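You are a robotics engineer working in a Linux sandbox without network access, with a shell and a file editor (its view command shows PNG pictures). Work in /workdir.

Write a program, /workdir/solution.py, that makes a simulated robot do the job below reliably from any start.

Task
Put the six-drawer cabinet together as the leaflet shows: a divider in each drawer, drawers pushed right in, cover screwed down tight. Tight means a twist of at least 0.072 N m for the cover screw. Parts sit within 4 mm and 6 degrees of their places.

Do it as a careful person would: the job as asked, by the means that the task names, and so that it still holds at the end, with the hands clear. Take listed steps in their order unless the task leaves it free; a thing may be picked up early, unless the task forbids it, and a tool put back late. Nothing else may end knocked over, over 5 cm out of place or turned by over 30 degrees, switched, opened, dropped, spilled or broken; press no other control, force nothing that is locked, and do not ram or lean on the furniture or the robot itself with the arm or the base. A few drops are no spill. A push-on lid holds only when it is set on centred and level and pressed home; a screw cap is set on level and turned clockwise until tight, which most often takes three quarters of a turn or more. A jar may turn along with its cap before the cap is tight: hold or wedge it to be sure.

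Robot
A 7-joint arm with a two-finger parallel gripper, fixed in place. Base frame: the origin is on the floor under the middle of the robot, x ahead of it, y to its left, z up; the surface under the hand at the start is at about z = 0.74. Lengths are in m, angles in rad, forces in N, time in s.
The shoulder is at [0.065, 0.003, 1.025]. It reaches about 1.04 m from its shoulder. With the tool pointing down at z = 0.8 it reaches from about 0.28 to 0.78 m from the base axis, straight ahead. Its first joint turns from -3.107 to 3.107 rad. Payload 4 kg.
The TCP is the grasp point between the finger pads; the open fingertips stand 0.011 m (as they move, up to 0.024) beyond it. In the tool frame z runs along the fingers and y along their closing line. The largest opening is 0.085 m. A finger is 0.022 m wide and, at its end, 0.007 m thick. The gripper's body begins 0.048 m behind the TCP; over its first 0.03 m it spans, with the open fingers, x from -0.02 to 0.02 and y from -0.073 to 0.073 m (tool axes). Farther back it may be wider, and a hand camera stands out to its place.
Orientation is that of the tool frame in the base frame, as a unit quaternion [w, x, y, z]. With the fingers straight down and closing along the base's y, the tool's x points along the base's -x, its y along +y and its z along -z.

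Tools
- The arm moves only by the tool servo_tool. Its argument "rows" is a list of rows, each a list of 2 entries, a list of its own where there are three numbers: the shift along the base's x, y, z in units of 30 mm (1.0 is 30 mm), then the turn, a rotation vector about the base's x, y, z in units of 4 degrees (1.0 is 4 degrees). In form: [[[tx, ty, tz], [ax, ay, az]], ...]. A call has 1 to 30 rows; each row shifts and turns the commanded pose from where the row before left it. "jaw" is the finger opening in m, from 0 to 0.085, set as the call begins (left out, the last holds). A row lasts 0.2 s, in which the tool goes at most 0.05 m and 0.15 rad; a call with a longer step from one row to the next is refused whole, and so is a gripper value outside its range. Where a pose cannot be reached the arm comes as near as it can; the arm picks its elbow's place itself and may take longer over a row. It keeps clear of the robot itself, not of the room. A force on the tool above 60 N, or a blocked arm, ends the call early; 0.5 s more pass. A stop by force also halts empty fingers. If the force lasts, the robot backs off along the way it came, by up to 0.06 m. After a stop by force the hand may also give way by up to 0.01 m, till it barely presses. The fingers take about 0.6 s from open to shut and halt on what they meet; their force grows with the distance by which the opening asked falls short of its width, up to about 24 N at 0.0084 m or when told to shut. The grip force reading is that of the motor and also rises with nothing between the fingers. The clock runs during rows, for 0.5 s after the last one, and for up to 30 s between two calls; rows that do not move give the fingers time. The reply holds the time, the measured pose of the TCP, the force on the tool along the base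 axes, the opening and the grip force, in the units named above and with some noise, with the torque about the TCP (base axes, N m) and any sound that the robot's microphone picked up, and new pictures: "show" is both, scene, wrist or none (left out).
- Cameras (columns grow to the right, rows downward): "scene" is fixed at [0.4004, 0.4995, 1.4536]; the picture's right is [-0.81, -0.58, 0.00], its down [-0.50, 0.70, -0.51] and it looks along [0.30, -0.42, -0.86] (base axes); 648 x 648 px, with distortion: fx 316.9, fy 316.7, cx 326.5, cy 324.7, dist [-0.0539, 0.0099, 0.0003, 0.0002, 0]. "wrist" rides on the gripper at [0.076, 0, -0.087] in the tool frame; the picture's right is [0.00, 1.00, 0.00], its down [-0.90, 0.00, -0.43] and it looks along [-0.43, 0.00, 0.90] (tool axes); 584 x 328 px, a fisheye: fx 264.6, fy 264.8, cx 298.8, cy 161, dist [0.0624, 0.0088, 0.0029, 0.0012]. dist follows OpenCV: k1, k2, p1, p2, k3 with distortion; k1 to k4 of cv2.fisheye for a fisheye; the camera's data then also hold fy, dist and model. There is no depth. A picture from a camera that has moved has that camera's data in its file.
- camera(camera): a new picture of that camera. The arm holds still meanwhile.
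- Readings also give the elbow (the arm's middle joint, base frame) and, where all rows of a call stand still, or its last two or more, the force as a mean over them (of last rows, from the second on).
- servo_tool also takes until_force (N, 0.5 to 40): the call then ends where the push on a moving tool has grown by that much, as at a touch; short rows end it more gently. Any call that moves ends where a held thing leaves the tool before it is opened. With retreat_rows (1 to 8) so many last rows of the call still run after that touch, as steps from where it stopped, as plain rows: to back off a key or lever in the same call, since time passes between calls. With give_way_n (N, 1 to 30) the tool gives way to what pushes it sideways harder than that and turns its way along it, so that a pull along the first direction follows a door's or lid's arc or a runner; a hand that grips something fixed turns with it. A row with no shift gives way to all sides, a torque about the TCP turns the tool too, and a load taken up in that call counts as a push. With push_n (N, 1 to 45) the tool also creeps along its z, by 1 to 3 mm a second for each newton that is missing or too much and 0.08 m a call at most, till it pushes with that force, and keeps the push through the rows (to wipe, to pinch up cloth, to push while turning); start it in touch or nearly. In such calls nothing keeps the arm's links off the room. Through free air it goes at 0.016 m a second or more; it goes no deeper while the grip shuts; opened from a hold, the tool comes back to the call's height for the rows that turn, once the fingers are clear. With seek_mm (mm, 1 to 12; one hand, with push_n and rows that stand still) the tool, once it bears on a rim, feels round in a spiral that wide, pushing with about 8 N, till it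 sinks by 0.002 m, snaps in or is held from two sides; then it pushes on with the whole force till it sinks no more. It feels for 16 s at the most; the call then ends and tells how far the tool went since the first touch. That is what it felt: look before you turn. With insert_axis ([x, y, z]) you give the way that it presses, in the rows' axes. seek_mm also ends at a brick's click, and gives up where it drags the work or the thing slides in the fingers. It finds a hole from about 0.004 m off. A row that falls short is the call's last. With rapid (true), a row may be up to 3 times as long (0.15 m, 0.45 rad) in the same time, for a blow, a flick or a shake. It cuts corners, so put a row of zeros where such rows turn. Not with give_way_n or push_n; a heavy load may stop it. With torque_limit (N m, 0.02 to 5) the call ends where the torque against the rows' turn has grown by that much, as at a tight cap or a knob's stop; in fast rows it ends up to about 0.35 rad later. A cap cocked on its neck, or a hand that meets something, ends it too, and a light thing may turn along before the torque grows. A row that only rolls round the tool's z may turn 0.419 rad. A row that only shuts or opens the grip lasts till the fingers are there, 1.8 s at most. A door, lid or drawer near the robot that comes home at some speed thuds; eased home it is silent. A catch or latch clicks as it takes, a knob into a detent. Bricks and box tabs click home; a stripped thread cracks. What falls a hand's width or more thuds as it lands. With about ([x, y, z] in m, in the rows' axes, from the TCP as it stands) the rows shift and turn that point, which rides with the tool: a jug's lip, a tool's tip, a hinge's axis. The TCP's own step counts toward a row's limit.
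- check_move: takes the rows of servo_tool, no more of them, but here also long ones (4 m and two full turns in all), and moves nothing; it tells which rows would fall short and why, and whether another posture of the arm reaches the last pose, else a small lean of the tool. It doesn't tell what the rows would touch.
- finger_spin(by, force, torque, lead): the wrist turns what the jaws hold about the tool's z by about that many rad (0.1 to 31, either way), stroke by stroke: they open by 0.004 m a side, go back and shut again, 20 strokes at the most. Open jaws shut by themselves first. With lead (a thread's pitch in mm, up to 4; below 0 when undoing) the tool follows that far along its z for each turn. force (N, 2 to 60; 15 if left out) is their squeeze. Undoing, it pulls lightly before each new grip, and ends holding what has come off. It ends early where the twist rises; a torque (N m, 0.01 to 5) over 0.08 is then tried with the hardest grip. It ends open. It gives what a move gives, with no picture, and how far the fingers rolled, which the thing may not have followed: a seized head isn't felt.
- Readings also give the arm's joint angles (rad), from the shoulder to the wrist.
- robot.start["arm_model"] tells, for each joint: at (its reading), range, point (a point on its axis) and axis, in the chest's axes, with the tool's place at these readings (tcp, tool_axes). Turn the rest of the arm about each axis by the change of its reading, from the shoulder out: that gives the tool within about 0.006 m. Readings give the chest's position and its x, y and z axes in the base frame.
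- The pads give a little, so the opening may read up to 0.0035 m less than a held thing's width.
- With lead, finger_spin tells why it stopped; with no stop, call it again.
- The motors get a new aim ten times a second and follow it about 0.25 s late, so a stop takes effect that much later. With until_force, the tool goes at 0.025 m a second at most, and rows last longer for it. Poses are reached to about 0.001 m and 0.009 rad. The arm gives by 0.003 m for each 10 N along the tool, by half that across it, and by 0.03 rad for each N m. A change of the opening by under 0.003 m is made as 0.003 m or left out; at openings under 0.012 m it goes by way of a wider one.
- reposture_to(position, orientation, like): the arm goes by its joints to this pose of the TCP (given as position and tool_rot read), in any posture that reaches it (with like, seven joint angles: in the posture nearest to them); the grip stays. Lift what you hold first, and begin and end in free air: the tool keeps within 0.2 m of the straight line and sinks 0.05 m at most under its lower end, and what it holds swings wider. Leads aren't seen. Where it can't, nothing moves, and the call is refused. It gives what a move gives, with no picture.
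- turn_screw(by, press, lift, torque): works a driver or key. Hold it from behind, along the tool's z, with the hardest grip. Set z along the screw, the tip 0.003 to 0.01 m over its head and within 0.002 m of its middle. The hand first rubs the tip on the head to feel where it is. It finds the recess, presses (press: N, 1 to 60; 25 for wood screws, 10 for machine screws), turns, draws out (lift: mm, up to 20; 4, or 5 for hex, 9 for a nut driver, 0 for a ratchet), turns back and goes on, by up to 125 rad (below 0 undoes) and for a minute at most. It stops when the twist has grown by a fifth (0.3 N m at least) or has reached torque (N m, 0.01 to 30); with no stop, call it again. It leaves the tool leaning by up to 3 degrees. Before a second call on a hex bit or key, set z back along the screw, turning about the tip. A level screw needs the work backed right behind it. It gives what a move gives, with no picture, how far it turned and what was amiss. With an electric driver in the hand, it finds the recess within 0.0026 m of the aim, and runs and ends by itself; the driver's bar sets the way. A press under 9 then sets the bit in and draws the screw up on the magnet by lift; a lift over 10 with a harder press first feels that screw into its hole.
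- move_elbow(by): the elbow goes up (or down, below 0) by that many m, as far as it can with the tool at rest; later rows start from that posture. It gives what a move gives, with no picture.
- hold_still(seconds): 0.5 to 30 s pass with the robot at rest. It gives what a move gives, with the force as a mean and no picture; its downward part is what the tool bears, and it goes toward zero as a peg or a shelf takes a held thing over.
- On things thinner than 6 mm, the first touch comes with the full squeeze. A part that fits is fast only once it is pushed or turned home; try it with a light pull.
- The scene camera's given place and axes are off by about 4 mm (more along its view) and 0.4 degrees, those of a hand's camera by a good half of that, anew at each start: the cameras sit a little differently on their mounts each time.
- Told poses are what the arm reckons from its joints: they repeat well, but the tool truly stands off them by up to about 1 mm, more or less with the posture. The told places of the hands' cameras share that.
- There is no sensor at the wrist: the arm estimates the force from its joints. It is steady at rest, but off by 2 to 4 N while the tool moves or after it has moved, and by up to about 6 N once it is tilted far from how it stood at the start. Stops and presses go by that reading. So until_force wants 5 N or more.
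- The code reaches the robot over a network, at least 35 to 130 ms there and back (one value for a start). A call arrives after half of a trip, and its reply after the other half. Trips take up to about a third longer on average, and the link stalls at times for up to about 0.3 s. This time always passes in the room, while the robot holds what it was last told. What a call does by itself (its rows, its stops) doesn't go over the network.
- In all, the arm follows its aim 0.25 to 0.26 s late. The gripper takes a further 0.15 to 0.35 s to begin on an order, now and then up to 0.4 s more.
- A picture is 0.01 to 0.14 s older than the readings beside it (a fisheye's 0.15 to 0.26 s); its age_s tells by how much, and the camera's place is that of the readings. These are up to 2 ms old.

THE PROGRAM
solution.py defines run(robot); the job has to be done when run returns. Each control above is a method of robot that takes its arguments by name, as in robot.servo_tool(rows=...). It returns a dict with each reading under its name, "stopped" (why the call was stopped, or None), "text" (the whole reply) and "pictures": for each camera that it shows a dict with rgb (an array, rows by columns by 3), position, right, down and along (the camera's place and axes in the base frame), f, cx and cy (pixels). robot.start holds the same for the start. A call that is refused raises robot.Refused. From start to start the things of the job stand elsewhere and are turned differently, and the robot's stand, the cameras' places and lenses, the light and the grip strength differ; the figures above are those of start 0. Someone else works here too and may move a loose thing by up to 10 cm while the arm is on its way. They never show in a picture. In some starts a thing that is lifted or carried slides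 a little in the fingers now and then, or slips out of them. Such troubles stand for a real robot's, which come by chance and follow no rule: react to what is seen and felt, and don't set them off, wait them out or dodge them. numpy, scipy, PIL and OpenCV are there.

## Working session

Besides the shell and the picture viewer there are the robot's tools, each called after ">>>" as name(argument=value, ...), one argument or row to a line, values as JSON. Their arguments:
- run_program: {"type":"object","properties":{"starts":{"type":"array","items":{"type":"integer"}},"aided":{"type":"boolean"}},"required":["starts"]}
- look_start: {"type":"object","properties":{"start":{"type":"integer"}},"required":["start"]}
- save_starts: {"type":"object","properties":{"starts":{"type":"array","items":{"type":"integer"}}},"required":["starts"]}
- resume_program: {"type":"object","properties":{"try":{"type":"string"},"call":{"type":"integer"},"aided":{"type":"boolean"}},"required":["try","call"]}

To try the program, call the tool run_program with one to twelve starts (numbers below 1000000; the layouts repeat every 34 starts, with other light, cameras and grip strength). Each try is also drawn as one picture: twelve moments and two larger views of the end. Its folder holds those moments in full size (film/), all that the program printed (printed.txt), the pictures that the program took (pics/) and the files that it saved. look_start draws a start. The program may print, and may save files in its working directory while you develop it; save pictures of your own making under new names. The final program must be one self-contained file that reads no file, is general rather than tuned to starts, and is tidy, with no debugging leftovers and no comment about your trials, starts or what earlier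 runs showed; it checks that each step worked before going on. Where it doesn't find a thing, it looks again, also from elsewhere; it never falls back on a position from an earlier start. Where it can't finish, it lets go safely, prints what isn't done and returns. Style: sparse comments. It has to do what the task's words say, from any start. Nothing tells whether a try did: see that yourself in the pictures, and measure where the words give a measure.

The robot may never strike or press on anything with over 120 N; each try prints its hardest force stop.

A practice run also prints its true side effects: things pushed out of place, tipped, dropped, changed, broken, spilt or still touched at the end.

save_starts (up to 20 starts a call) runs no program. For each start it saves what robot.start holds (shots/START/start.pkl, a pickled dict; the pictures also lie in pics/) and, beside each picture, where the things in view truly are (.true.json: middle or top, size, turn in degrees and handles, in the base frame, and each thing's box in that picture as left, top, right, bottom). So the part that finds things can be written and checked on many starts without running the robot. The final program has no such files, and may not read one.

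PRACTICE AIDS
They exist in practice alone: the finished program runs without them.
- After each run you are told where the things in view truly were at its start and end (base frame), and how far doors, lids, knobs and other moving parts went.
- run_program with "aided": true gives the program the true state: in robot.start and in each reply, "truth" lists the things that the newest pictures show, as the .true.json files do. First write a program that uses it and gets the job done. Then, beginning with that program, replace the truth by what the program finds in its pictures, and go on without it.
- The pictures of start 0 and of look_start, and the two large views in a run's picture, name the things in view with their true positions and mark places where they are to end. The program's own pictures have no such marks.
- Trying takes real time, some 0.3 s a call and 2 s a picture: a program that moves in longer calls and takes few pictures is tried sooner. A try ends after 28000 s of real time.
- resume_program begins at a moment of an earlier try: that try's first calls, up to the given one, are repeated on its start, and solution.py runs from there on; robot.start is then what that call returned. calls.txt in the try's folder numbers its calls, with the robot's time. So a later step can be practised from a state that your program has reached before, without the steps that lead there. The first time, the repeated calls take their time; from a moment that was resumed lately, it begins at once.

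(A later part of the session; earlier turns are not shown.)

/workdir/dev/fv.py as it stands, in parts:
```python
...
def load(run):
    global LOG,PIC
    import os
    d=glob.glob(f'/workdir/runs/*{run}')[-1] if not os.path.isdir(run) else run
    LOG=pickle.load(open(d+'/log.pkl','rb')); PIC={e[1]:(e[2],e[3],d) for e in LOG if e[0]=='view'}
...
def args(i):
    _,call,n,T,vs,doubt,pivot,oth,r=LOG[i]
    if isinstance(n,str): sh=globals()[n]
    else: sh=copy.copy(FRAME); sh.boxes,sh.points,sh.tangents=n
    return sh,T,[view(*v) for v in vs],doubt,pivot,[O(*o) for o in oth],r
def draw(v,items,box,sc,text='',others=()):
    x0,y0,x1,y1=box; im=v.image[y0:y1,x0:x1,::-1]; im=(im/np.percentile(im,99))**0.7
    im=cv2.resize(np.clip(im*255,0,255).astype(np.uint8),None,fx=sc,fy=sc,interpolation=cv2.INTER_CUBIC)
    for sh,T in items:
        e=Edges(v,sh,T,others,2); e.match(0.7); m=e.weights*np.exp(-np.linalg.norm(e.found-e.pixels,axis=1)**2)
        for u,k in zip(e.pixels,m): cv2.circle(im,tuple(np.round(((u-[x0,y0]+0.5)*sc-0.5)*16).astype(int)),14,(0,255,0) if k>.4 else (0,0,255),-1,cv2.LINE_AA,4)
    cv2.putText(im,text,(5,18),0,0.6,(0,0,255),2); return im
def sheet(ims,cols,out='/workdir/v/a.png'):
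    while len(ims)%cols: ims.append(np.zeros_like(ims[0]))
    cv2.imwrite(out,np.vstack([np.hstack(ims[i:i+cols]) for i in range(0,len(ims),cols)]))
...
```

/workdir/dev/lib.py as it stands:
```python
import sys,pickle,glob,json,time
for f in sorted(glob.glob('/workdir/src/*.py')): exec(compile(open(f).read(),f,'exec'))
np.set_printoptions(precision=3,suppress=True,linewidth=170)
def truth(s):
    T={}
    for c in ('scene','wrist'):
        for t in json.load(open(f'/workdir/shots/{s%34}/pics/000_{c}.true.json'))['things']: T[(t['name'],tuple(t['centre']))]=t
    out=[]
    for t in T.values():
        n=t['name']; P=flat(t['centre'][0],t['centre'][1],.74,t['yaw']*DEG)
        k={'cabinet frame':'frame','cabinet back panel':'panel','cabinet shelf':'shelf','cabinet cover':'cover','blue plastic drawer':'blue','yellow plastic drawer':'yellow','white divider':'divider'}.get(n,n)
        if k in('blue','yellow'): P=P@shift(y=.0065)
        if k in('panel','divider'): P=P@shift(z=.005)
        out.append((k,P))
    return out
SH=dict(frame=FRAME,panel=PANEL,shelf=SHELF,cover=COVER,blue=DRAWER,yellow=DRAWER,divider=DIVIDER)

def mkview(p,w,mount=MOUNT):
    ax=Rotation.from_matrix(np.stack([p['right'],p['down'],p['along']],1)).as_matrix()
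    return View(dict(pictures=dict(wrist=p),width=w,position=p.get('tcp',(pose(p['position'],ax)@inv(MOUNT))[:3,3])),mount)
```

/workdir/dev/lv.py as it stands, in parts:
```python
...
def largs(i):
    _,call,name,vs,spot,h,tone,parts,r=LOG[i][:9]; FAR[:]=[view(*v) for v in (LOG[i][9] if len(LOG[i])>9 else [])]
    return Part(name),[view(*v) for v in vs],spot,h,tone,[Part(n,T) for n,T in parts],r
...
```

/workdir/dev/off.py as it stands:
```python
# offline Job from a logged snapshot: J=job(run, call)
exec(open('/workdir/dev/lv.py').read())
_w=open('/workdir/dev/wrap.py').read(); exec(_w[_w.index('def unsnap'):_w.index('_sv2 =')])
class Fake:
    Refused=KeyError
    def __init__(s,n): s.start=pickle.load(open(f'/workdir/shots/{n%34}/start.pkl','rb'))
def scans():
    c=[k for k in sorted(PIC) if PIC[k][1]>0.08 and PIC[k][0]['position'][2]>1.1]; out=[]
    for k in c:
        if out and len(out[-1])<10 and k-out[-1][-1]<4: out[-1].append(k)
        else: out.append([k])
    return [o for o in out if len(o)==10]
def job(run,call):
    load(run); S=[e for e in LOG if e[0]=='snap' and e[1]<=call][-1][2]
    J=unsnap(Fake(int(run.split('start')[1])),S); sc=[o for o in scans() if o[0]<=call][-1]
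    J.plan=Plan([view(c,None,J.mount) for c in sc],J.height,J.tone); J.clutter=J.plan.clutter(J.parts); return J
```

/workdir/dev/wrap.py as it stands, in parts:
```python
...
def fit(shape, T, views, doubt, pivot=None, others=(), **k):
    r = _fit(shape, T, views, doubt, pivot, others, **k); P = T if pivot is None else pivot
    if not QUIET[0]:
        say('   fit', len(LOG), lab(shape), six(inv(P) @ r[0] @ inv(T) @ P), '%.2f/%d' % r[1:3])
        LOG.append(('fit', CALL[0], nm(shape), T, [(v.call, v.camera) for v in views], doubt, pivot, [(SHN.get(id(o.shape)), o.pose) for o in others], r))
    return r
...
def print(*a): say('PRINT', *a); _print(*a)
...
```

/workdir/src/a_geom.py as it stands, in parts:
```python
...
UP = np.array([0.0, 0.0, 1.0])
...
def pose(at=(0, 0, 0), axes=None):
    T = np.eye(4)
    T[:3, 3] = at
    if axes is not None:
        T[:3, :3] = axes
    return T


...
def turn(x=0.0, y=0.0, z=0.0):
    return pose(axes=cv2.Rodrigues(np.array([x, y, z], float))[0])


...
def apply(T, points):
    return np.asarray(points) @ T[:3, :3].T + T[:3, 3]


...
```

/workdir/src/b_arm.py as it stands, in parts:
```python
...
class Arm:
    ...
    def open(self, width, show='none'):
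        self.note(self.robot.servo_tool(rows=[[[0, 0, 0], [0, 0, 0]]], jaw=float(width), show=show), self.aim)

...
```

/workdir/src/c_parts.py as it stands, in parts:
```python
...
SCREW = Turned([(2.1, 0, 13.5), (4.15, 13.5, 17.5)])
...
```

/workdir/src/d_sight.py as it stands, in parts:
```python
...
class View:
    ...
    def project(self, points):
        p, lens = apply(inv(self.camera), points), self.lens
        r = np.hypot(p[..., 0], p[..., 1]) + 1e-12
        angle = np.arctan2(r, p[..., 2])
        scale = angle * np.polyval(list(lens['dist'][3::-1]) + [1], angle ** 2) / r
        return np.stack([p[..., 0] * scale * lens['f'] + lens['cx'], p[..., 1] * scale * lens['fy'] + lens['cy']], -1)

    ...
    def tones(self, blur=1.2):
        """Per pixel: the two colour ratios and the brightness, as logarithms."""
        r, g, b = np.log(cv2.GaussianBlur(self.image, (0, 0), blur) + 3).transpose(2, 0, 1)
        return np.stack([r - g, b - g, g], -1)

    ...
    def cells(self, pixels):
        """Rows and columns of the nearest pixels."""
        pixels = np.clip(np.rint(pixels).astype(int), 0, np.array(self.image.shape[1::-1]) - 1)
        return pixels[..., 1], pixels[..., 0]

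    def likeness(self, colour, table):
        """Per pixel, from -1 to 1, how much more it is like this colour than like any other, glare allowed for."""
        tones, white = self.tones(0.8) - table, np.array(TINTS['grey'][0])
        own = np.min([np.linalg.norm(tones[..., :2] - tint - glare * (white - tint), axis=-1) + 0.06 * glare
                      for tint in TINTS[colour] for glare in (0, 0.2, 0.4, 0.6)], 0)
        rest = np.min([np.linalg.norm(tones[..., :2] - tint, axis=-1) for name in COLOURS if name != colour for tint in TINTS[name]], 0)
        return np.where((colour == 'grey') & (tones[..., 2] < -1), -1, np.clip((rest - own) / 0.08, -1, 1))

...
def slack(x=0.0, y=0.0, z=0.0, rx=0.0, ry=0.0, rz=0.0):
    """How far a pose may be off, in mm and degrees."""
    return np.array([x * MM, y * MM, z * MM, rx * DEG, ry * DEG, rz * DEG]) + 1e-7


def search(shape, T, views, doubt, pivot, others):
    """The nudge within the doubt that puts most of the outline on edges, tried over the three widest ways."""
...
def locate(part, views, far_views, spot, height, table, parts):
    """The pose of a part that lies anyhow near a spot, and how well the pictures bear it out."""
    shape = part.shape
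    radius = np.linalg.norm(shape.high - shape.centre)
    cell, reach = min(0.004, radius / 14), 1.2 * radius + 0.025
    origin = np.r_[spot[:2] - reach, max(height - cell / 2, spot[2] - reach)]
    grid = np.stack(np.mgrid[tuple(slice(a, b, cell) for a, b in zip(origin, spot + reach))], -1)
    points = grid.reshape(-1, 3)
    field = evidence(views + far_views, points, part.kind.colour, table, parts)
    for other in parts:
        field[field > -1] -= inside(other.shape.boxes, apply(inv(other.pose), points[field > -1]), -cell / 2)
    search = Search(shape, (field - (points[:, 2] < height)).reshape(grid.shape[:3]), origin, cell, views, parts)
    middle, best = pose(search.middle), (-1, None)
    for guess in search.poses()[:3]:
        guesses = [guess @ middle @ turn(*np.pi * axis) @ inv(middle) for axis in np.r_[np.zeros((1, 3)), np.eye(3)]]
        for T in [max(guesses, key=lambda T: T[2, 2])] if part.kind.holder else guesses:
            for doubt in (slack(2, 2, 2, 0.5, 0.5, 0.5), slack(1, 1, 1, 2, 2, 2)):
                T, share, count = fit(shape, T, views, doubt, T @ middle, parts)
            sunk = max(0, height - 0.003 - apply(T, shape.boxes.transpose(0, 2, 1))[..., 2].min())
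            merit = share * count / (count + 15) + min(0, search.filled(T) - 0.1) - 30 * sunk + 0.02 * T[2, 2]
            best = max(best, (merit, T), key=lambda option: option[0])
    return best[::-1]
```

```bash
cd /workdir && cat > dev/calls.py <<'E'
exec(open('/workdir/dev/fv.py').read())
load(sys.argv[1]); a,b=int(sys.argv[2]),int(sys.argv[3])
for e in LOG:
    if e[0]=='call' and a<=e[1]<=b:
        k=dict(e[3]); n=len(k.pop('rows',[])); r=e[4]
        print(e[1],e[2],n,k,'t%.1f'%r['time'],np.array(r['position'])*1e3-[0,0,740],'w%.1f'%(r['width']*1e3),'g%.0f'%r['grasp_force'],r['force'],(r['stopped'] or '')[:70])
E
python dev/calls.py 029_start7 55 61; python - <<'E'
exec(open('/workdir/dev/fv.py').read())
load('029_start7')
for e in LOG:
    if e[0]=='truth' and 55<=e[1]<=78:
        print(e[1],[(t['centre'],t['yaw']) for t in e[2] if 'blue' in t['name'] and 'drawer' in t['name']])
E
python dev/fv.py 029_start7 1.3 2 full c56 c59 c76 c77
```

```text
55 servo_tool 6 {'show': 'wrist'} t161.4 [ 507.1 -175.3  107.3] w14.8 g0 [1.0, -0.6, 0.0] 
56 servo_tool 28 {'show': 'wrist', 'jaw': 0.0176} t167.7 [579.2 263.7  95.9] w18.0 g0 [1.2, -1.1, -0.1] 
57 servo_tool 3 {'show': 'none'} t168.9 [580.1 263.5  70.2] w18.0 g0 [0.3, -0.9, 0.8] 
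58 servo_tool 7 {'show': 'none', 'until_force': 8} t170.9 [580.2 262.9  40.8] w18.0 g0 [0.6, -1.3, 0.6] 
59 servo_tool 1 {'jaw': 0.0, 'show': 'wrist'} t172.0 [580.2 262.9  41. ] w0.0 g28 [0.6, -1.2, 0.6] 
60 servo_tool 1 {'jaw': 0.014600000000000002, 'show': 'none'} t173.2 [580.2 262.9  41. ] w14.8 g0 [0.7, -1.2, 0.6] 
61 servo_tool 5 {'show': 'none'} t174.8 [579.9 263.5  81. ] w14.8 g0 [-0.3, -2.4, -0.8] 
55 [([0.47, 0.171, 0.756], -87.0), ([0.502, -0.135, 0.772], 9.0), ([0.622, 0.256, 0.756], -99.0)]
56 [([0.47, 0.171, 0.756], -87.0), ([0.502, -0.135, 0.772], 9.0), ([0.622, 0.256, 0.756], -99.0)]
57 [([0.47, 0.171, 0.756], -87.0), ([0.502, -0.135, 0.772], 9.0), ([0.688, 0.242, 0.756], -99.0)]
58 [([0.47, 0.171, 0.756], -87.0), ([0.502, -0.135, 0.772], 9.0), ([0.714, 0.237, 0.756], -100.0)]
59 [([0.47, 0.171, 0.756], -87.0), ([0.502, -0.135, 0.772], 9.0), ([0.714, 0.237, 0.756], -100.0)]
60 [([0.47, 0.171, 0.756], -87.0), ([0.502, -0.135, 0.772], 9.0), ([0.714, 0.237, 0.756], -100.0)]
61 [([0.47, 0.171, 0.756], -87.0), ([0.502, -0.135, 0.772], 9.0), ([0.714, 0.237, 0.756], -100.0)]
62 [([0.47, 0.171, 0.756], -87.0), ([0.502, -0.135, 0.772], 9.0), ([0.714, 0.237, 0.756], -100.0)]
63 [([0.47, 0.171, 0.756], -87.0), ([0.502, -0.135, 0.772], 9.0), ([0.714, 0.237, 0.756], -100.0)]
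64 [([0.47, 0.171, 0.756], -87.0), ([0.502, -0.135, 0.772], 9.0), ([0.714, 0.237, 0.756], -100.0)]
65 [([0.47, 0.171, 0.756], -87.0), ([0.502, -0.135, 0.772], 9.0), ([0.714, 0.237, 0.756], -100.0)]
66 [([0.47, 0.171, 0.756], -87.0), ([0.502, -0.135, 0.772], 9.0), ([0.714, 0.237, 0.756], -100.0)]
67 [([0.47, 0.171, 0.756], -87.0), ([0.502, -0.135, 0.772], 9.0), ([0.714, 0.237, 0.756], -100.0)]
68 [([0.47, 0.171, 0.756], -87.0), ([0.502, -0.135, 0.772], 9.0), ([0.714, 0.237, 0.756], -100.0)]
69 [([0.47, 0.171, 0.756], -87.0), ([0.502, -0.135, 0.772], 9.0), ([0.714, 0.237, 0.756], -100.0)]
70 [([0.47, 0.171, 0.756], -87.0), ([0.502, -0.135, 0.772], 9.0), ([0.714, 0.237, 0.756], -100.0)]
71 [([0.47, 0.171, 0.756], -87.0), ([0.502, -0.135, 0.772], 9.0), ([0.714, 0.237, 0.756], -100.0)]
72 [([0.47, 0.171, 0.756], -87.0), ([0.502, -0.135, 0.772], 9.0), ([0.714, 0.237, 0.756], -100.0)]
73 [([0.47, 0.171, 0.756], -87.0), ([0.502, -0.135, 0.772], 9.0), ([0.714, 0.237, 0.756], -100.0)]
74 [([0.47, 0.171, 0.756], -87.0), ([0.502, -0.135, 0.772], 9.0), ([0.714, 0.237, 0.756], -100.0)]
75 [([0.47, 0.171, 0.756], -87.0), ([0.502, -0.135, 0.772], 9.0), ([0.714, 0.237, 0.756], -100.0)]
76 [([0.47, 0.171, 0.756], -87.0), ([0.502, -0.135, 0.772], 9.0), ([0.714, 0.237, 0.756], -100.0)]
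77 [([0.47, 0.171, 0.756], -87.0), ([0.502, -0.135, 0.772], 9.0), ([0.714, 0.237, 0.756], -100.0)]
78 [([0.47, 0.171, 0.756], -87.0), ([0.502, -0.135, 0.772], 9.0), ([0.714, 0.237, 0.756], -100.0)]Traceback (most recent call last):
  File "/workdir/dev/fv.py", line 34, in <module>
    if a[0]=='c': ims.append(draw(view(int(a[1:])),[],box,sc,a))
                                  ~~~~^^^^^^^^^^^^
  File "/workdir/dev/fv.py", line 9, in view
    p,w,d=PIC[call]; p=dict(p); f=sorted(glob.glob(d+'/pics/*_wrist.png')); calls=sorted(PIC)
          ~~~^^^^^^
KeyError: 76
```

```bash
cd /workdir && grep LOCATE runs/029_start7/log.txt | cut -c1-150; head -30 dev/lv.py
```

```text
  77   226 LOCATE 235 blue drawer spot [720.0, 234.0, 765.0] at [725.8, 234.0, 755.0] up [0.02, 0.01, -1.0] merit 0.62 7s
  96   300 LOCATE 290 blue drawer spot [720.0, 234.0, 759.0] at [725.9, 234.1, 754.8] up [0.03, 0.01, -1.0] merit 0.64 6s
 114   366 LOCATE 343 blue drawer spot [720.0, 234.0, 765.0] at [725.9, 234.0, 755.0] up [0.03, 0.01, -1.0] merit 0.63 6s
 132   430 LOCATE 396 blue drawer spot [720.0, 234.0, 765.0] at [726.0, 234.0, 754.8] up [0.03, 0.01, -1.0] merit 0.61 6s
 151   497 LOCATE 451 blue drawer spot [720.0, 234.0, 765.0] at [713.3, 236.4, 756.1] up [-0.08, -0.01, -1.0] merit 0.58 7s
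 171   560 LOCATE 504 blue drawer spot [660.0, 250.0, 795.0] at [660.7, 248.4, 796.3] up [-0.0, -1.0, -0.0] merit 0.57 4s
# lv.py run scale half idx...  overlay of logged locate() results
exec(open('/workdir/dev/fv.py').read())
FAR=[]
def largs(i):
    _,call,name,vs,spot,h,tone,parts,r=LOG[i][:9]; FAR[:]=[view(*v) for v in (LOG[i][9] if len(LOG[i])>9 else [])]
    return Part(name),[view(*v) for v in vs],spot,h,tone,[Part(n,T) for n,T in parts],r
def lshow(part,V,T,parts,half,sc,txt):
    out=[]
    for v in V:
        u=v.project(apply(T,part.shape.centre)).round().astype(int); x=int(np.clip(u[0],half,584-half)); y=int(np.clip(u[1],half,328-half))
        out.append(draw(v,[(part.shape,T)],(x-half,y-half,x+half,y+half),sc,txt,parts))
    return out
if sys.argv[0].endswith('lv.py'):
    ims=[]
    for a in sys.argv[3:]:
        if 'start' in a: load(a); continue
        part,V,spot,h,tone,parts,r=largs(int(a)); ims+=lshow(part,V,r[0],parts,int(sys.argv[2]),float(sys.argv[1]),a)
    sheet(ims,4)
```

```bash
cd /workdir && python dev/lv.py 2.6 85 029_start7 235 451 504
```

```text
(no output)
```

View /workdir/v/a.png

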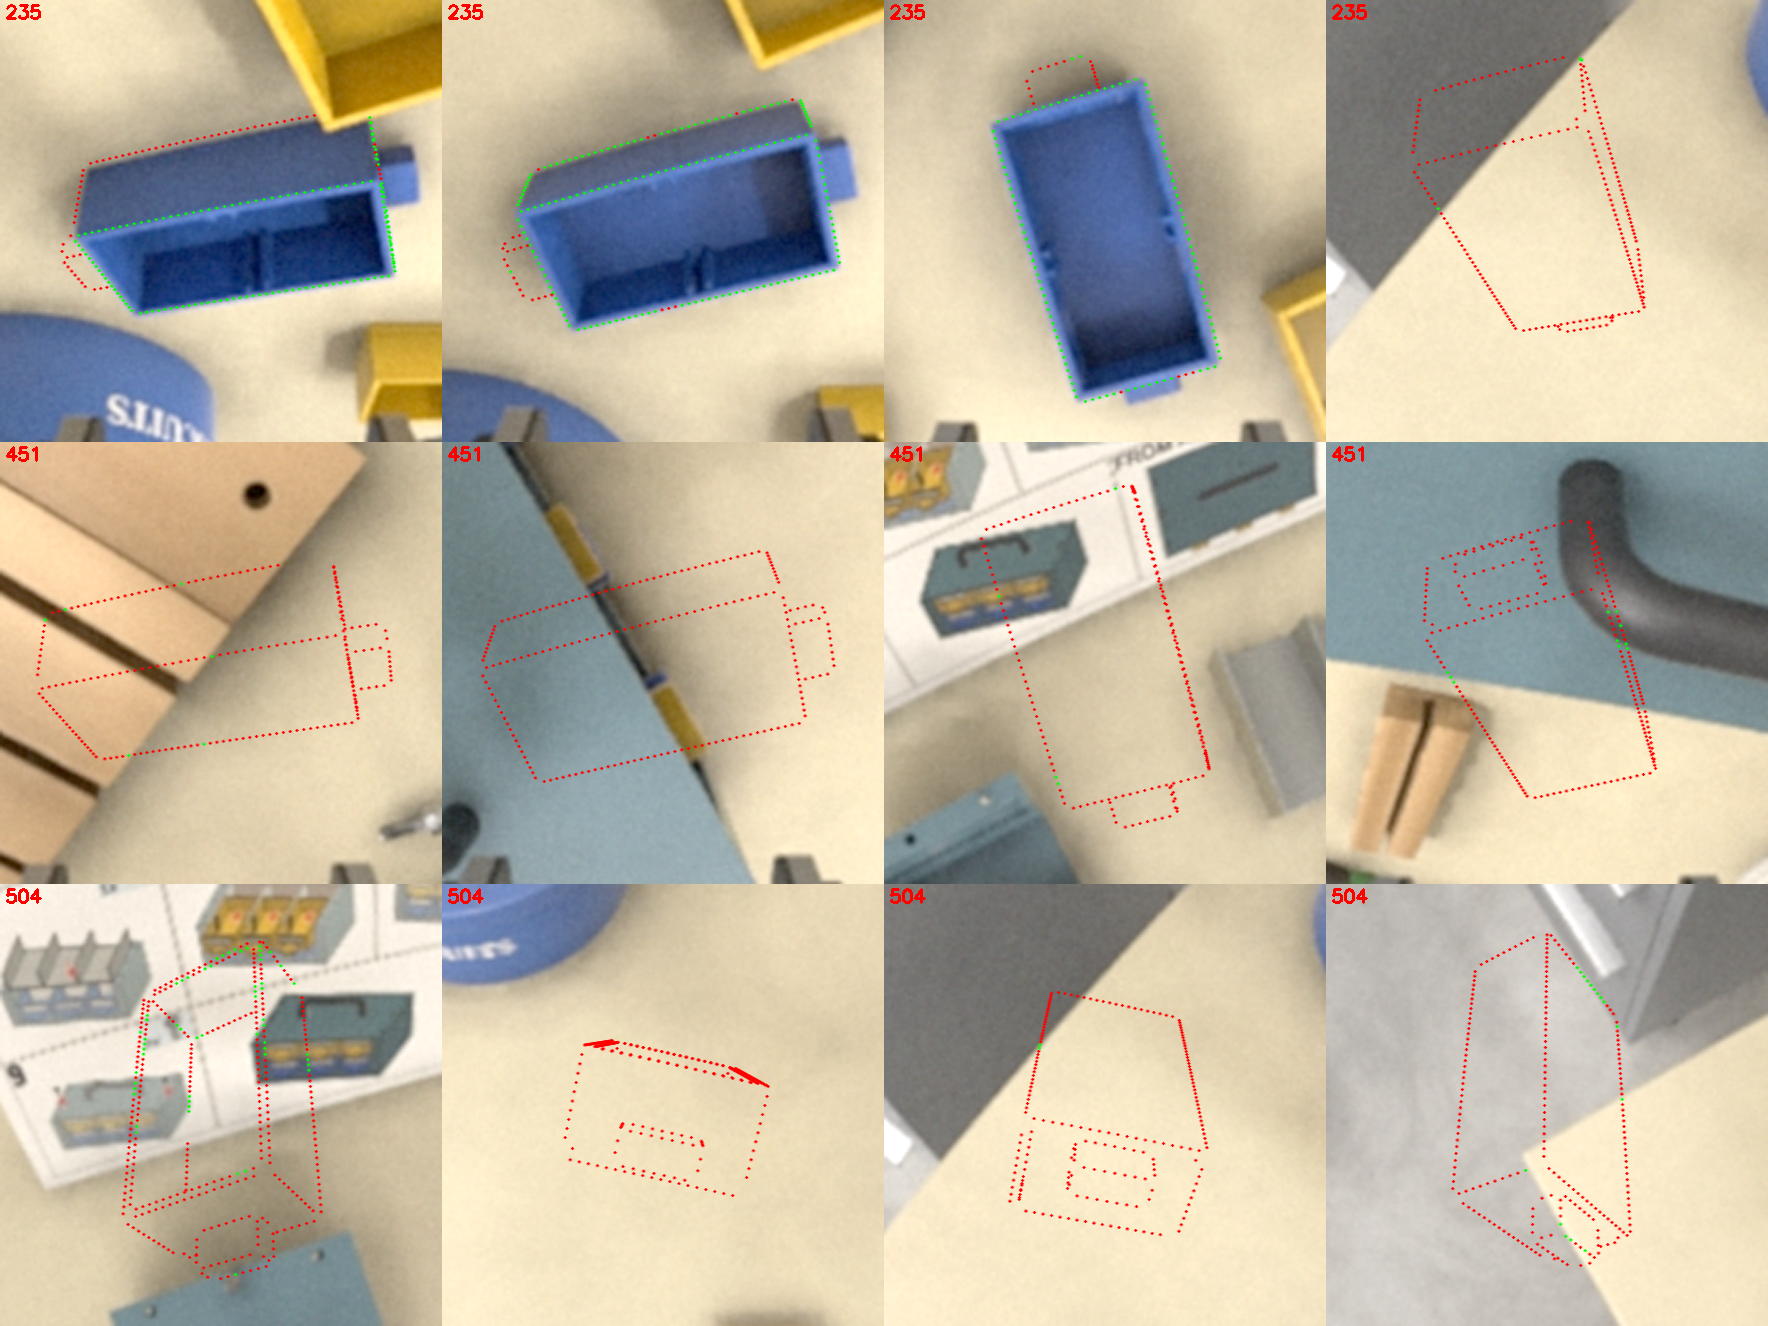

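```bash
cd /workdir && sed -i "s|f=sorted(glob.glob(d+'/pics/\*_wrist.png'));|f=sorted(glob.glob(d+'/pics/*_wrist.png'),key=lambda x:int(x.split('/')[-1].split('_')[0]));|" dev/fv.py && cat > dev/q17.py <<'E'
exec(open('/workdir/dev/lv.py').read())
import os
for d in sorted(glob.glob('/workdir/runs/0*')):
    if not os.path.exists(d+'/log.pkl'): continue
    load(d)
    for i,e in enumerate(LOG):
        if e[0]=='locate' and e[2] not in('divider','back panel') and e[8][1]>0.4:
            try: part,V,spot,h,tone,parts,r=largs(i)
            except Exception as x: continue
            sh=part.shape; mid=pose((sh.points.min(0)+sh.points.max(0))/2*UP); out=[]
            for axis in np.r_[np.zeros((1,3)),np.eye(3)]:
                T=r[0]@mid@turn(*np.pi*axis)@inv(mid)
                for doubt in (slack(2,2,2,.5,.5,.5),slack(1,1,1,2,2,2)): T,share,count=fit(sh,T,V,doubt,T@mid,parts)
                out.append('up%4.1f %.2f/%3d=%3d'%(T[2,2],share,count,(share-.3)*count))
            print(d[-11:],i,part.name[:6],' | '.join(out))
E
python dev/q17.py
```

```text
/027_start6 343 blue d up 1.0 0.70/1478=588 | up-1.0 0.64/838=281 | up-1.0 0.64/847=290 | up 1.0 0.67/1468=538
029_start10 163 shelf up 1.0 0.59/3136=908 | up-1.0 0.32/1620= 27 | up-1.0 0.32/1620= 27 | up 1.0 0.59/3136=908
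029_start10 890 yellow up 1.0 0.66/1444=516 | up-1.0 0.58/772=218 | up-1.0 0.62/765=244 | up 1.0 0.63/1459=488
/029_start7 235 blue d up-1.0 0.65/751=261 | up 1.0 0.58/1480=415 | up 1.0 0.57/1435=380 | up-1.0 0.64/784=264
/029_start7 290 blue d up-1.0 0.68/751=284 | up 1.0 0.59/1474=425 | up 1.0 0.58/1428=395 | up-1.0 0.67/785=288
/029_start7 343 blue d up-1.0 0.66/752=269 | up 1.0 0.57/1480=405 | up 1.0 0.56/1436=376 | up-1.0 0.65/784=273
/029_start7 396 blue d up-1.0 0.64/751=255 | up 1.0 0.58/1478=417 | up 1.0 0.57/1434=385 | up-1.0 0.63/784=259
/029_start7 451 blue d up-1.0 0.61/835=261 | up 1.0 0.51/1440=297 | up 1.0 0.52/1487=328 | up-1.0 0.61/802=250
/029_start7 504 blue d up-0.0 0.58/983=270 | up 0.0 0.49/937=179 | up 0.0 0.46/1033=170 | up-0.0 0.59/870=254
/029_start8 588 yellow up 1.0 0.61/1501=460 | up-1.0 0.60/778=233 | up-1.0 0.58/829=232 | up 1.0 0.60/1422=423
```

```bash
cd /workdir && python - <<'E'
p='src/d_sight.py'; s=open(p).read()
s=s.replace("middle, best = pose(search.middle), (-1, None)","middle, options = pose(search.middle), []")
s=s.replace("""            best = max(best, (merit, T), key=lambda option: option[0])
    return best[::-1]

""","""            options.append((merit, (merit - 0.33) * count, T))
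    # A pose with few edges in sight suits a bare outline well; the one that accounts for more edges is the true one.
    return max(options, key=lambda option: option[1])[2], max(option[0] for option in options)

""")
open(p,'w').write(s)
E
python dev/calls.py 029_start9 450 458; sed -n '/^ 44[0-9] /,/^ 458 /p' runs/029_start9/log.txt | cut -c1-200 | tail -14;  python dev/calls.py 029_start7 507 516; sed -n '/^ 507 /,/^ 516 /p' runs/029_start7/log.txt | cut -c1-200 | tail -14; python - <<'E'
exec(open('/workdir/dev/fv.py').read())
for r,cs in (('029_start9',(449,457,500,540)),('029_start7',(506,515,691,749))):
  load(r)
  for e in LOG:
    if e[0]=='truth' and e[1] in cs:
        print(e[1],[{k:t[k] for k in t if k in('centre','yaw','size')} for t in e[2] if 'screw' in t['name'] and 'driver' not in t['name']])
E
```

```text
450 servo_tool 27 {'show': 'wrist', 'jaw': 0.05} t1209.0 [792.6 200.5  71. ] w50.5 g0 [-1.5, 0.2, -2.1] 
451 servo_tool 18 {'show': 'wrist', 'jaw': np.float64(0.032799999999999996)} t1229.9 [770.  192.6  72.9] w33.2 g0 [-0.7, -2.3, -2.6] 
452 servo_tool 4 {'show': 'none'} t1231.5 [784.5 191.2  51.4] w33.2 g0 [-1.2, -1.7, -3.0] 
453 servo_tool 7 {'show': 'wrist', 'until_force': 8} t1233.5 [794.8 194.6  30.7] w33.2 g0 [-0.4, -0.9, -2.6] 
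454 servo_tool 1 {'show': 'none'} t1234.3 [797.4 196.6  27.4] w33.2 g0 [-1.9, 0.1, -3.4] 
455 servo_tool 3 {'show': 'none', 'until_force': 8} t1235.4 [797.6 196.3  25.3] w33.2 g0 [1.0, -0.9, -1.8] 
456 servo_tool 1 {'jaw': 0.0, 'show': 'wrist'} t1236.6 [798.1 197.1  29.5] w4.1 g38 [-3.0, -0.7, 2.5] 
457 servo_tool 1 {'jaw': 0.029799999999999997, 'show': 'none'} t1238.4 [797.9 197.   29.4] w30.0 g0 [-1.7, -1.1, -2.1] 
458 servo_tool 5 {'show': 'none'} t1239.9 [777.2 191.1  58.8] w30.0 g0 [-0.9, -2.6, -3.6] 
 557  1572    fit 1707 RACK (0.2 -2.2 0.1 | -0.0 0.0 -0.1) 0.83/268
 557  1572    fit 1708 SCREW (-0.4 -1.2 0.0 | 0.0 -0.0 -0.0) 0.26/81
 557  1572    fit 1709 SCREW (-0.2 -1.0 -0.0 | 0.0 0.0 0.0) 0.32/78
 569  1601 found frame 0.70(587,77,-26) rack 0.83(570,230,-90) stand 0.75(609,-224,100)
 569  1601 specks table [(5.8, 0.804, 0.218), (5.1, 0.736, -0.362), (3.4, 0.964, -0.322), (3.4, 0.7, 0.066), (3.1, 0.624, -0.162), (2.6, 0.72, 0.206)]
 569  1601 specks teal [(5.8, 0.632, 0.122), (4.3, 0.572, 0.15), (4.2, 0.548, 0.162), (3.9, 0.664, 0.106), (3.2, 0.672, 0.034), (2.6, 0.648, -0.014)]
 569  1601 specks wood [(4.2, 0.552, 0.258), (3.8, 0.516, 0.258), (3.5, 0.484, 0.258), (3.3, 0.52, 0.246), (3.3, 0.472, 0.198), (3.2, 0.516, 0.234)]
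 569  1601 specks wood [(2.8, 0.612, -0.25), (2.8, 0.604, -0.202), (2.8, 0.608, -0.222), (2.5, 0.596, -0.154), (2.1, 0.6, -0.186)]
 572  1626    lying [0.8015, 0.22] -45 0.79
 572  1626    fit 1753 SCREW (-0.6 -0.6 0.0 | 0.0 0.0 -1.9) 0.58/103
 576  1647    lying [0.6295, 0.122] -35 0.72
 576  1647    fit 1764 SCREW (0.2 0.4 -0.0 | -0.0 0.0 0.2) 0.17/103
 579  1662 END ) ~^^^^^^^^^^^^ File "solution.py", line 1751, in find_screw T, match = lying_screw(views, spot) ~~~~~~~~~~~^^^^^^^^^^^^^ File "solution.py", line 2023, in lying_screw r = _ls(*a); say(
 579  1662 cpu 150
507 servo_tool 12 {'show': 'wrist', 'jaw': 0.05} t1342.1 [ 568.9 -428.1   71.2] w50.0 g0 [0.5, -2.9, 0.6] 
508 servo_tool 30 {'show': 'none', 'jaw': np.float64(0.032799999999999996)} t1378.7 [619.5 -33.7 219.8] w32.8 g0 [-0.3, -1.4, 1.0] 
509 servo_tool 8 {'show': 'wrist', 'jaw': np.float64(0.032799999999999996)} t1380.8 [615.3  -5.5  78.9] w32.8 g0 [1.8, -1.3, 0.0] 
510 servo_tool 3 {'show': 'none'} t1382.3 [613.5 -11.4  54.6] w32.8 g0 [0.6, -1.2, 0.4] 
511 servo_tool 7 {'show': 'wrist', 'until_force': 8} t1384.2 [612.2 -17.1  30.7] w32.8 g0 [1.9, -1.0, 1.3] 
512 servo_tool 1 {'show': 'none'} t1385.0 [610.7 -19.   27.4] w32.8 g0 [0.8, -0.7, 0.8] 
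513 servo_tool 3 {'show': 'none', 'until_force': 8} t1386.3 [611.1 -19.   25.1] w32.8 g0 [0.7, -1.2, -0.7] 
514 servo_tool 1 {'jaw': 0.0, 'show': 'wrist'} t1388.0 [614.6 -18.4  30.4] w4.4 g31 [4.0, -1.3, 6.7] 
515 servo_tool 1 {'jaw': 0.029799999999999997, 'show': 'none'} t1389.6 [614.2 -18.4  30.6] w30.0 g0 [1.0, -1.6, -0.7] 
516 servo_tool 5 {'show': 'none'} t1391.2 [613.   -9.2  63.7] w30.0 g0 [0.8, -1.6, -0.5] 
1303  4638 head 2.9
1307  4643    settle 0.73 -> 0.32 in 2
1309  4673   ! finger_spin z116 the twist at the wrist rose to the torque asked for fingers rolled: 3.054|strokes: 4
1311  4680    fit 3854 whole90 (-0.9 -0.4 0.4 | -0.0 -0.0 -0.0) 0.86/358
1311  4680    fit 3855 COVER (0.0 -0.0 0.0 | -0.0 -0.0 -0.0) 0.86/234
1312  4686    fit 3859 whole90 (1.1 0.2 -0.1 | -0.0 0.0 0.0) 0.66/636
1312  4686    fit 3860 COVER (0.1 0.1 -0.0 | 0.0 0.0 -0.1) 0.71/330
1312  4686    fit 3861 HEAD (-0.3 0.5 -3.5 | 0.0 0.0 -0.0) 0.76/48
1312  4686 head 3.5
1316  4691    settle 0.70 -> 0.30 in 2
1317  4692   touch row 2: z115.8
1318  4718   ! finger_spin z116  fingers rolled: 4.992|strokes: 3
1321  4728 PRINT The cabinet is assembled.
1321  4728 cpu 698
449 []
457 []
500 []
540 []
506 []
515 []
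691 []
749 []
```

```bash
cd /workdir && cat > dev/q18.py <<'E'
exec(open('/workdir/dev/fv.py').read())
import os,re
D=[]
for d in sorted(glob.glob('/workdir/runs/0*')):
    if not os.path.exists(d+'/log.pkl'): continue
    L=open(d+'/log.txt').read().split('\n'); load(d)
    for a,b in zip(L,L[1:]):
        m=re.search(r'fit (\d+) SCREW',b)
        if 'lying' in a and m and len(LOG[int(m.group(1))][4])>1:
            sh,T,V,doubt,pivot,oth,r=args(int(m.group(1)))
            D.append((d[-10:],int(a[:4]),float(a.split()[-1]),r[1],r[0],V,pivot[:3,3],oth))
for x in D:
    for o in x[7]: o.shape=None
pickle.dump([(a,b,c,d,e,[(v.lens,v.width,v.camera) for v in V],s) for a,b,c,d,e,V,s,o in D],open('/workdir/v/lying.pkl','wb'))
ims=[]; seen=[]
for i,(n,c,m,sh,T,V,spot,o) in enumerate(D):
    if sh<0.33 : continue
    if sum(n==a and np.linalg.norm(spot-b)<0.008 for a,b in seen)>1: continue
    seen.append((n,spot))
    for v in V[:2]:
        u=v.project(apply(T,SCREW.centre)).round().astype(int); x=int(np.clip(u[0],30,584-30)); y=int(np.clip(u[1],30,328-30))
        im=draw(v,[],(x-30,y-30,x+30,y+30),2.5); cv2.putText(im,'%d %.2f %.2f'%(i,m,sh),(2,12),0,0.45,(0,0,255),1); ims.append(im)
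print(len(D),len(ims)); sheet(ims,12)
E
python dev/q18.py
```

```text
101 118
```

View /workdir/v/a.png

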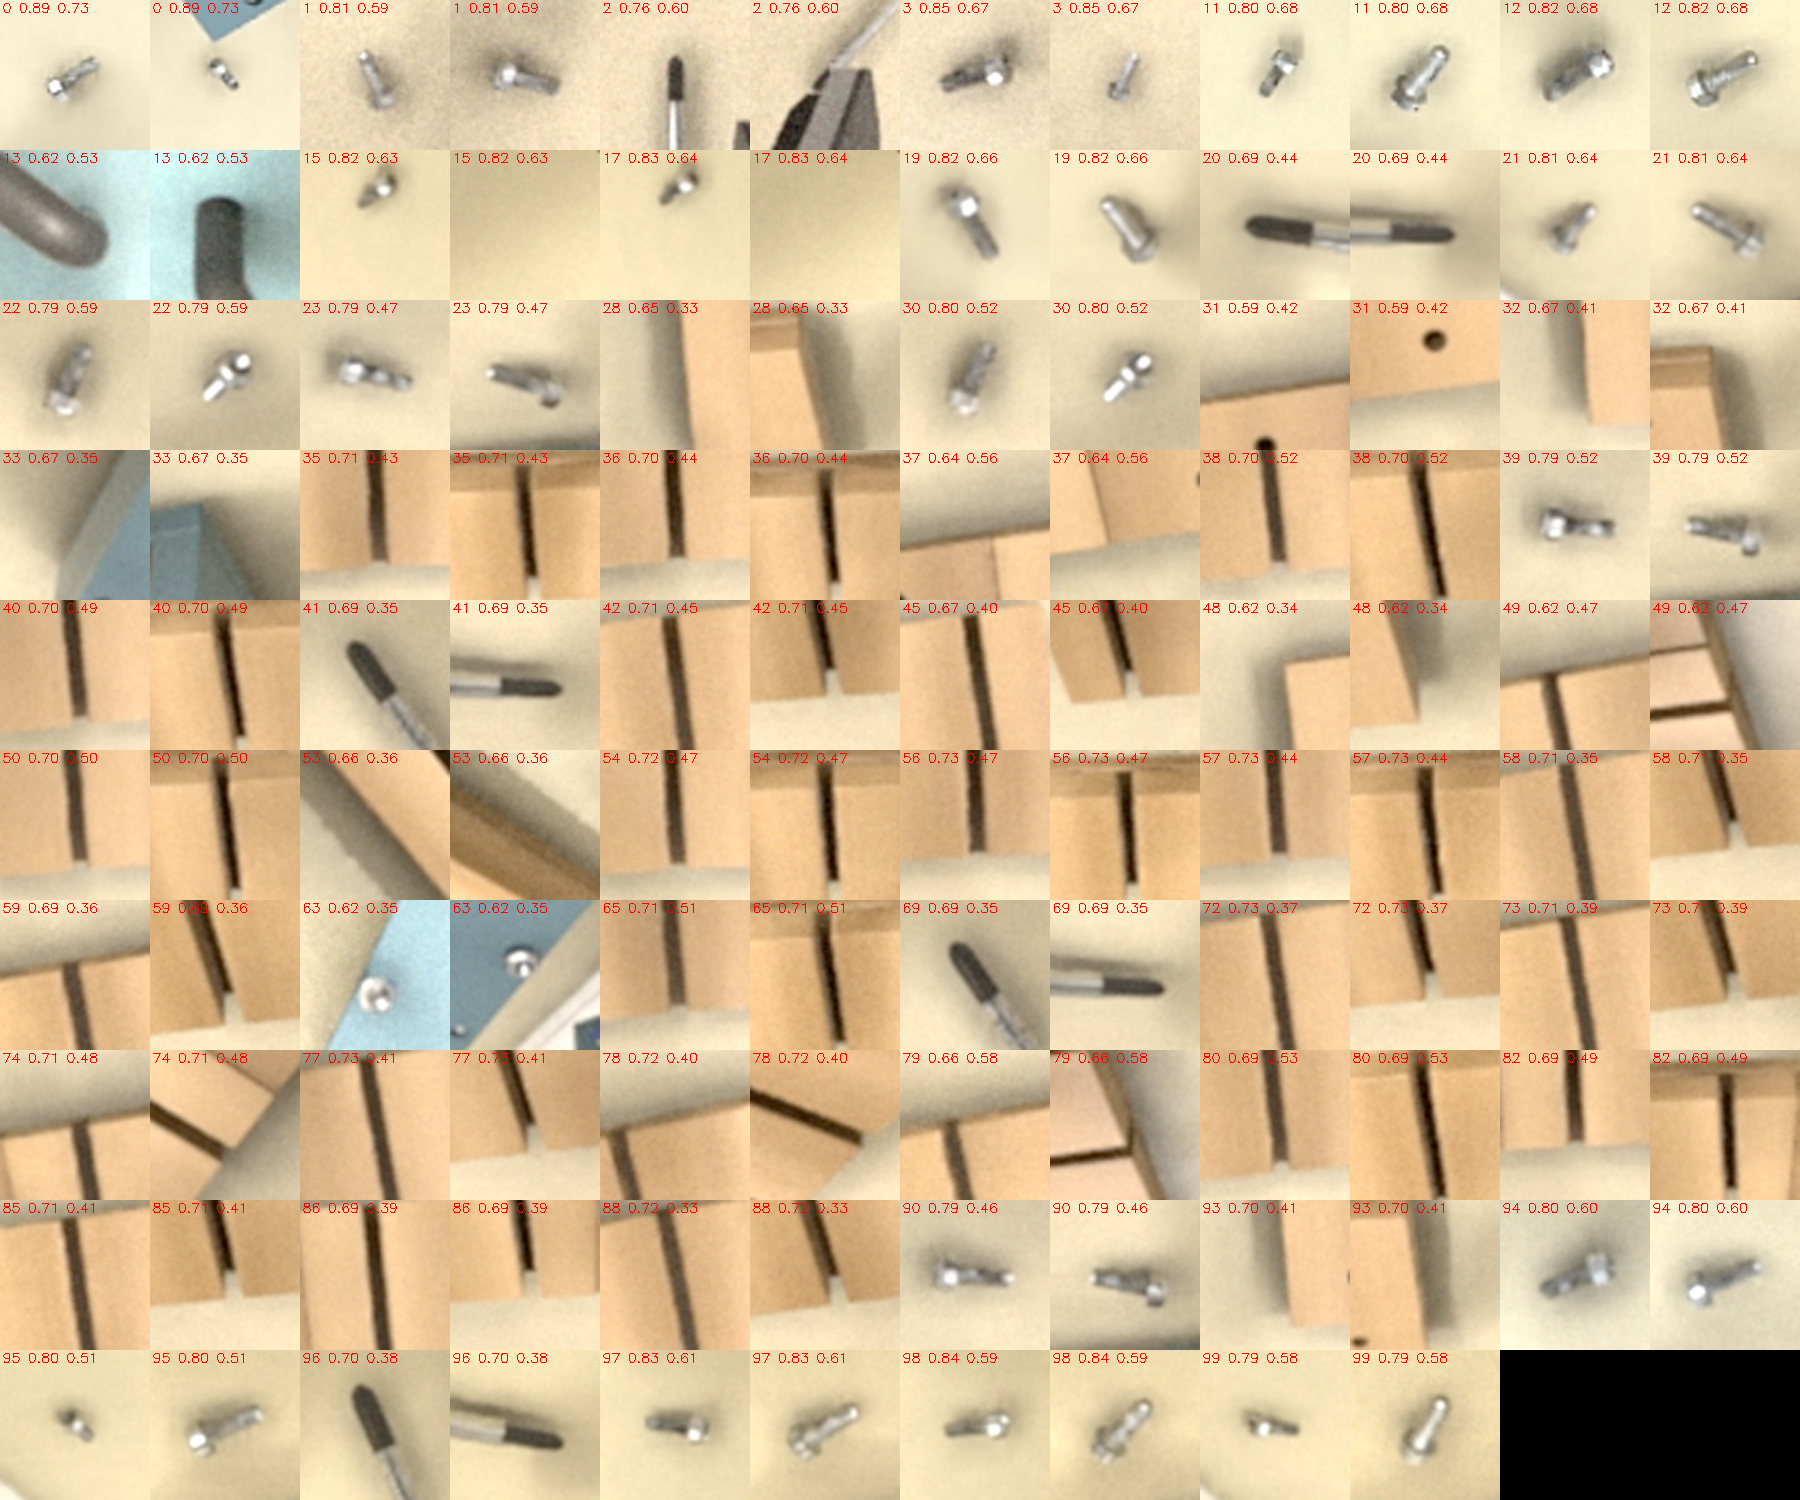

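```bash
cd /workdir && cat > dev/q19.py <<'E'
exec(open('/workdir/dev/off.py').read())
D=pickle.load(open('/workdir/v/lying.pkl','rb')); tone={}
TRUE={0,1,3,11,12,15,17,19,21,22,23,30,39,90,94,95,97,98,99}
for i,(n,c,m,sh,T,V,spot) in enumerate(D):
    if sh<0.33: continue
    if n not in tone:
        load(glob.glob('/workdir/runs/*'+n)[-1]); S=[e for e in LOG if e[0]=='snap']; tone[n]=S[-1][2]['tone'] if S else None
    if tone[n] is None: continue
    out=[]
    for lens,w,cam in V:
        v=mkview(lens,w); v.camera=cam; pts=apply(T,np.linspace(0.002,0.016,8)[:,None]*UP); cells=v.cells(v.project(pts))
        t=(v.tones(0.8)-tone[n])[cells]
        out.append('%.2f %s'%(v.likeness('grey',tone[n])[cells].mean(),np.median(t,0).round(2)))
    if i in TRUE or i<66 or i==96: print(i,'T' if i in TRUE else '-',m,' | '.join(out))
E
python dev/q19.py
```

```text
0 T 0.89 0.96 [-0.05  0.13 -0.45] | 0.88 [-0.05  0.13 -0.46]
1 T 0.81 1.00 [-0.05  0.15 -0.44] | 0.67 [-0.06  0.15 -0.57]
2 - 0.76 -1.00 [ 0.01 -0.   -1.79] | -0.34 [ 0.02  0.1  -1.36]
3 T 0.85 0.25 [-0.06  0.13 -0.93] | 1.00 [-0.06  0.16 -0.33]
4 - 0.83 0.81 [-0.04  0.15 -0.36] | 1.00 [-0.06  0.2  -0.49]
5 - 0.83 1.00 [-0.04  0.15 -0.44] | 0.60 [-0.01  0.11 -0.83]
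6 - 0.85 0.79 [-0.04  0.12 -0.72] | 0.51 [-0.04  0.1  -0.65]
7 - 0.83 0.88 [-0.05  0.12 -0.43] | 0.73 [-0.05  0.16 -0.59]
8 - 0.85 0.96 [-0.05  0.16 -0.33] | 1.00 [-0.05  0.17 -0.6 ]
11 T 0.8 0.31 [-0.03  0.1  -0.59] | 1.00 [-0.07  0.18 -0.12]
12 T 0.82 1.00 [-0.04  0.14 -0.82] | 1.00 [-0.06  0.16 -0.43]
13 - 0.62 -0.98 [-0.07  0.21 -1.34] | -1.00 [-0.16  0.2  -2.01]
15 T 0.82 0.58 [-0.03  0.13 -0.47] | -1.00 [ 0.02 -0.04 -0.41]
17 T 0.83 0.42 [-0.02  0.12 -0.49] | -1.00 [ 0.02 -0.05 -0.47]
18 - 0.82 0.49 [-0.03  0.13 -0.48] | -1.00 [ 0.01 -0.04 -0.46]
19 T 0.82 0.94 [-0.04  0.13 -0.59] | 1.00 [-0.05  0.16 -0.26]
20 - 0.69 -1.00 [ 0.01  0.05 -1.81] | -1.00 [-0.01  0.06 -1.08]
21 T 0.81 1.00 [-0.05  0.16 -0.56] | 1.00 [-0.05  0.16 -0.6 ]
22 T 0.79 0.95 [-0.04  0.14 -0.62] | 1.00 [-0.08  0.2   0.05]
23 T 0.79 1.00 [-0.07  0.18 -0.35] | -0.66 [-0.01  0.05 -0.78]
28 - 0.65 -1.00 [ 0.03 -0.01 -0.91] | -1.00 [ 0.04 -0.06 -0.97]
30 T 0.8 0.98 [-0.04  0.14 -0.78] | 1.00 [-0.08  0.2   0.03]
31 - 0.59 -1.00 [ 0.01  0.01 -0.61] | -1.00 [ 0.18 -0.17 -0.21]
32 - 0.67 -1.00 [ 0.01 -0.01 -0.54] | -1.00 [ 0.05 -0.06 -0.96]
33 - 0.67 -1.00 [-0.01  0.   -0.86] | -1.00 [-0.   -0.03 -0.96]
35 - 0.71 -1.00 [ 0.19 -0.18 -1.62] | -1.00 [ 0.39 -0.44 -2.42]
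36 - 0.7 -1.00 [ 0.25 -0.32 -2.06] | -1.00 [ 0.31 -0.25 -2.31]
37 - 0.64 -1.00 [ 0.01 -0.   -0.73] | -1.00 [ 0.19 -0.17 -0.38]
38 - 0.7 -1.00 [ 0.18 -0.15 -1.82] | -1.00 [ 0.24 -0.17 -1.99]
39 T 0.79 0.75 [-0.06  0.17 -0.45] | -0.47 [-0.01  0.03 -0.9 ]
40 - 0.7 -1.00 [ 0.22 -0.18 -1.75] | -1.00 [ 0.22 -0.19 -1.82]
41 - 0.69 -0.77 [ 0.01  0.04 -1.73] | -1.00 [ 0.01  0.02 -0.98]
42 - 0.71 -1.00 [ 0.23 -0.26 -1.94] | -1.00 [ 0.05 -0.04 -0.63]
45 - 0.67 -1.00 [ 0.23 -0.26 -1.79] | -1.00 [ 0.05 -0.01 -0.63]
48 - 0.62 -1.00 [ 0.02 -0.01 -0.79] | -1.00 [ 0.03 -0.04 -0.77]
49 - 0.62 -1.00 [ 0.15 -0.16 -0.61] | -1.00 [ 0.17 -0.18 -1.02]
50 - 0.7 -1.00 [ 0.19 -0.15 -1.53] | -1.00 [ 0.35 -0.3  -2.31]
53 - 0.66 -1.00 [ 0.06 -0.08 -1.22] | -1.00 [ 0.09 -0.1  -1.36]
54 - 0.72 -1.00 [ 0.2  -0.18 -1.7 ] | -1.00 [ 0.35 -0.35 -2.57]
56 - 0.73 -1.00 [ 0.2  -0.21 -1.82] | -1.00 [ 0.33 -0.43 -2.43]
57 - 0.73 -1.00 [ 0.21 -0.15 -1.72] | -1.00 [ 0.3  -0.3  -2.32]
58 - 0.71 -1.00 [ 0.17 -0.19 -1.76] | -1.00 [ 0.13 -0.13 -1.02]
59 - 0.69 -1.00 [ 0.17 -0.14 -1.46] | -1.00 [ 0.2  -0.24 -1.16]
63 - 0.62 0.09 [-0.15  0.2  -0.89] | 0.42 [-0.08  0.16 -0.15]
65 - 0.71 -1.00 [ 0.16 -0.16 -1.58] | -1.00 [ 0.24 -0.26 -1.98]
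90 T 0.79 0.50 [-0.06  0.18 -0.61] | -0.51 [-0.01  0.06 -0.93]
94 T 0.8 0.76 [-0.05  0.14 -0.7 ] | 0.54 [-0.04  0.11 -0.84]
95 T 0.8 0.66 [-0.05  0.15 -0.38] | 0.96 [-0.05  0.16 -0.62]
96 - 0.7 -0.77 [ 0.02  0.02 -1.63] | -1.00 [ 0.01  0.01 -0.94]
97 T 0.83 0.65 [-0.05  0.12 -0.71] | 1.00 [-0.06  0.16 -0.41]
98 T 0.84 0.66 [-0.04  0.13 -0.6 ] | 1.00 [-0.06  0.18 -0.39]
99 T 0.79 0.18 [-0.03  0.09 -0.53] | 1.00 [-0.05  0.19 -0.41]
```

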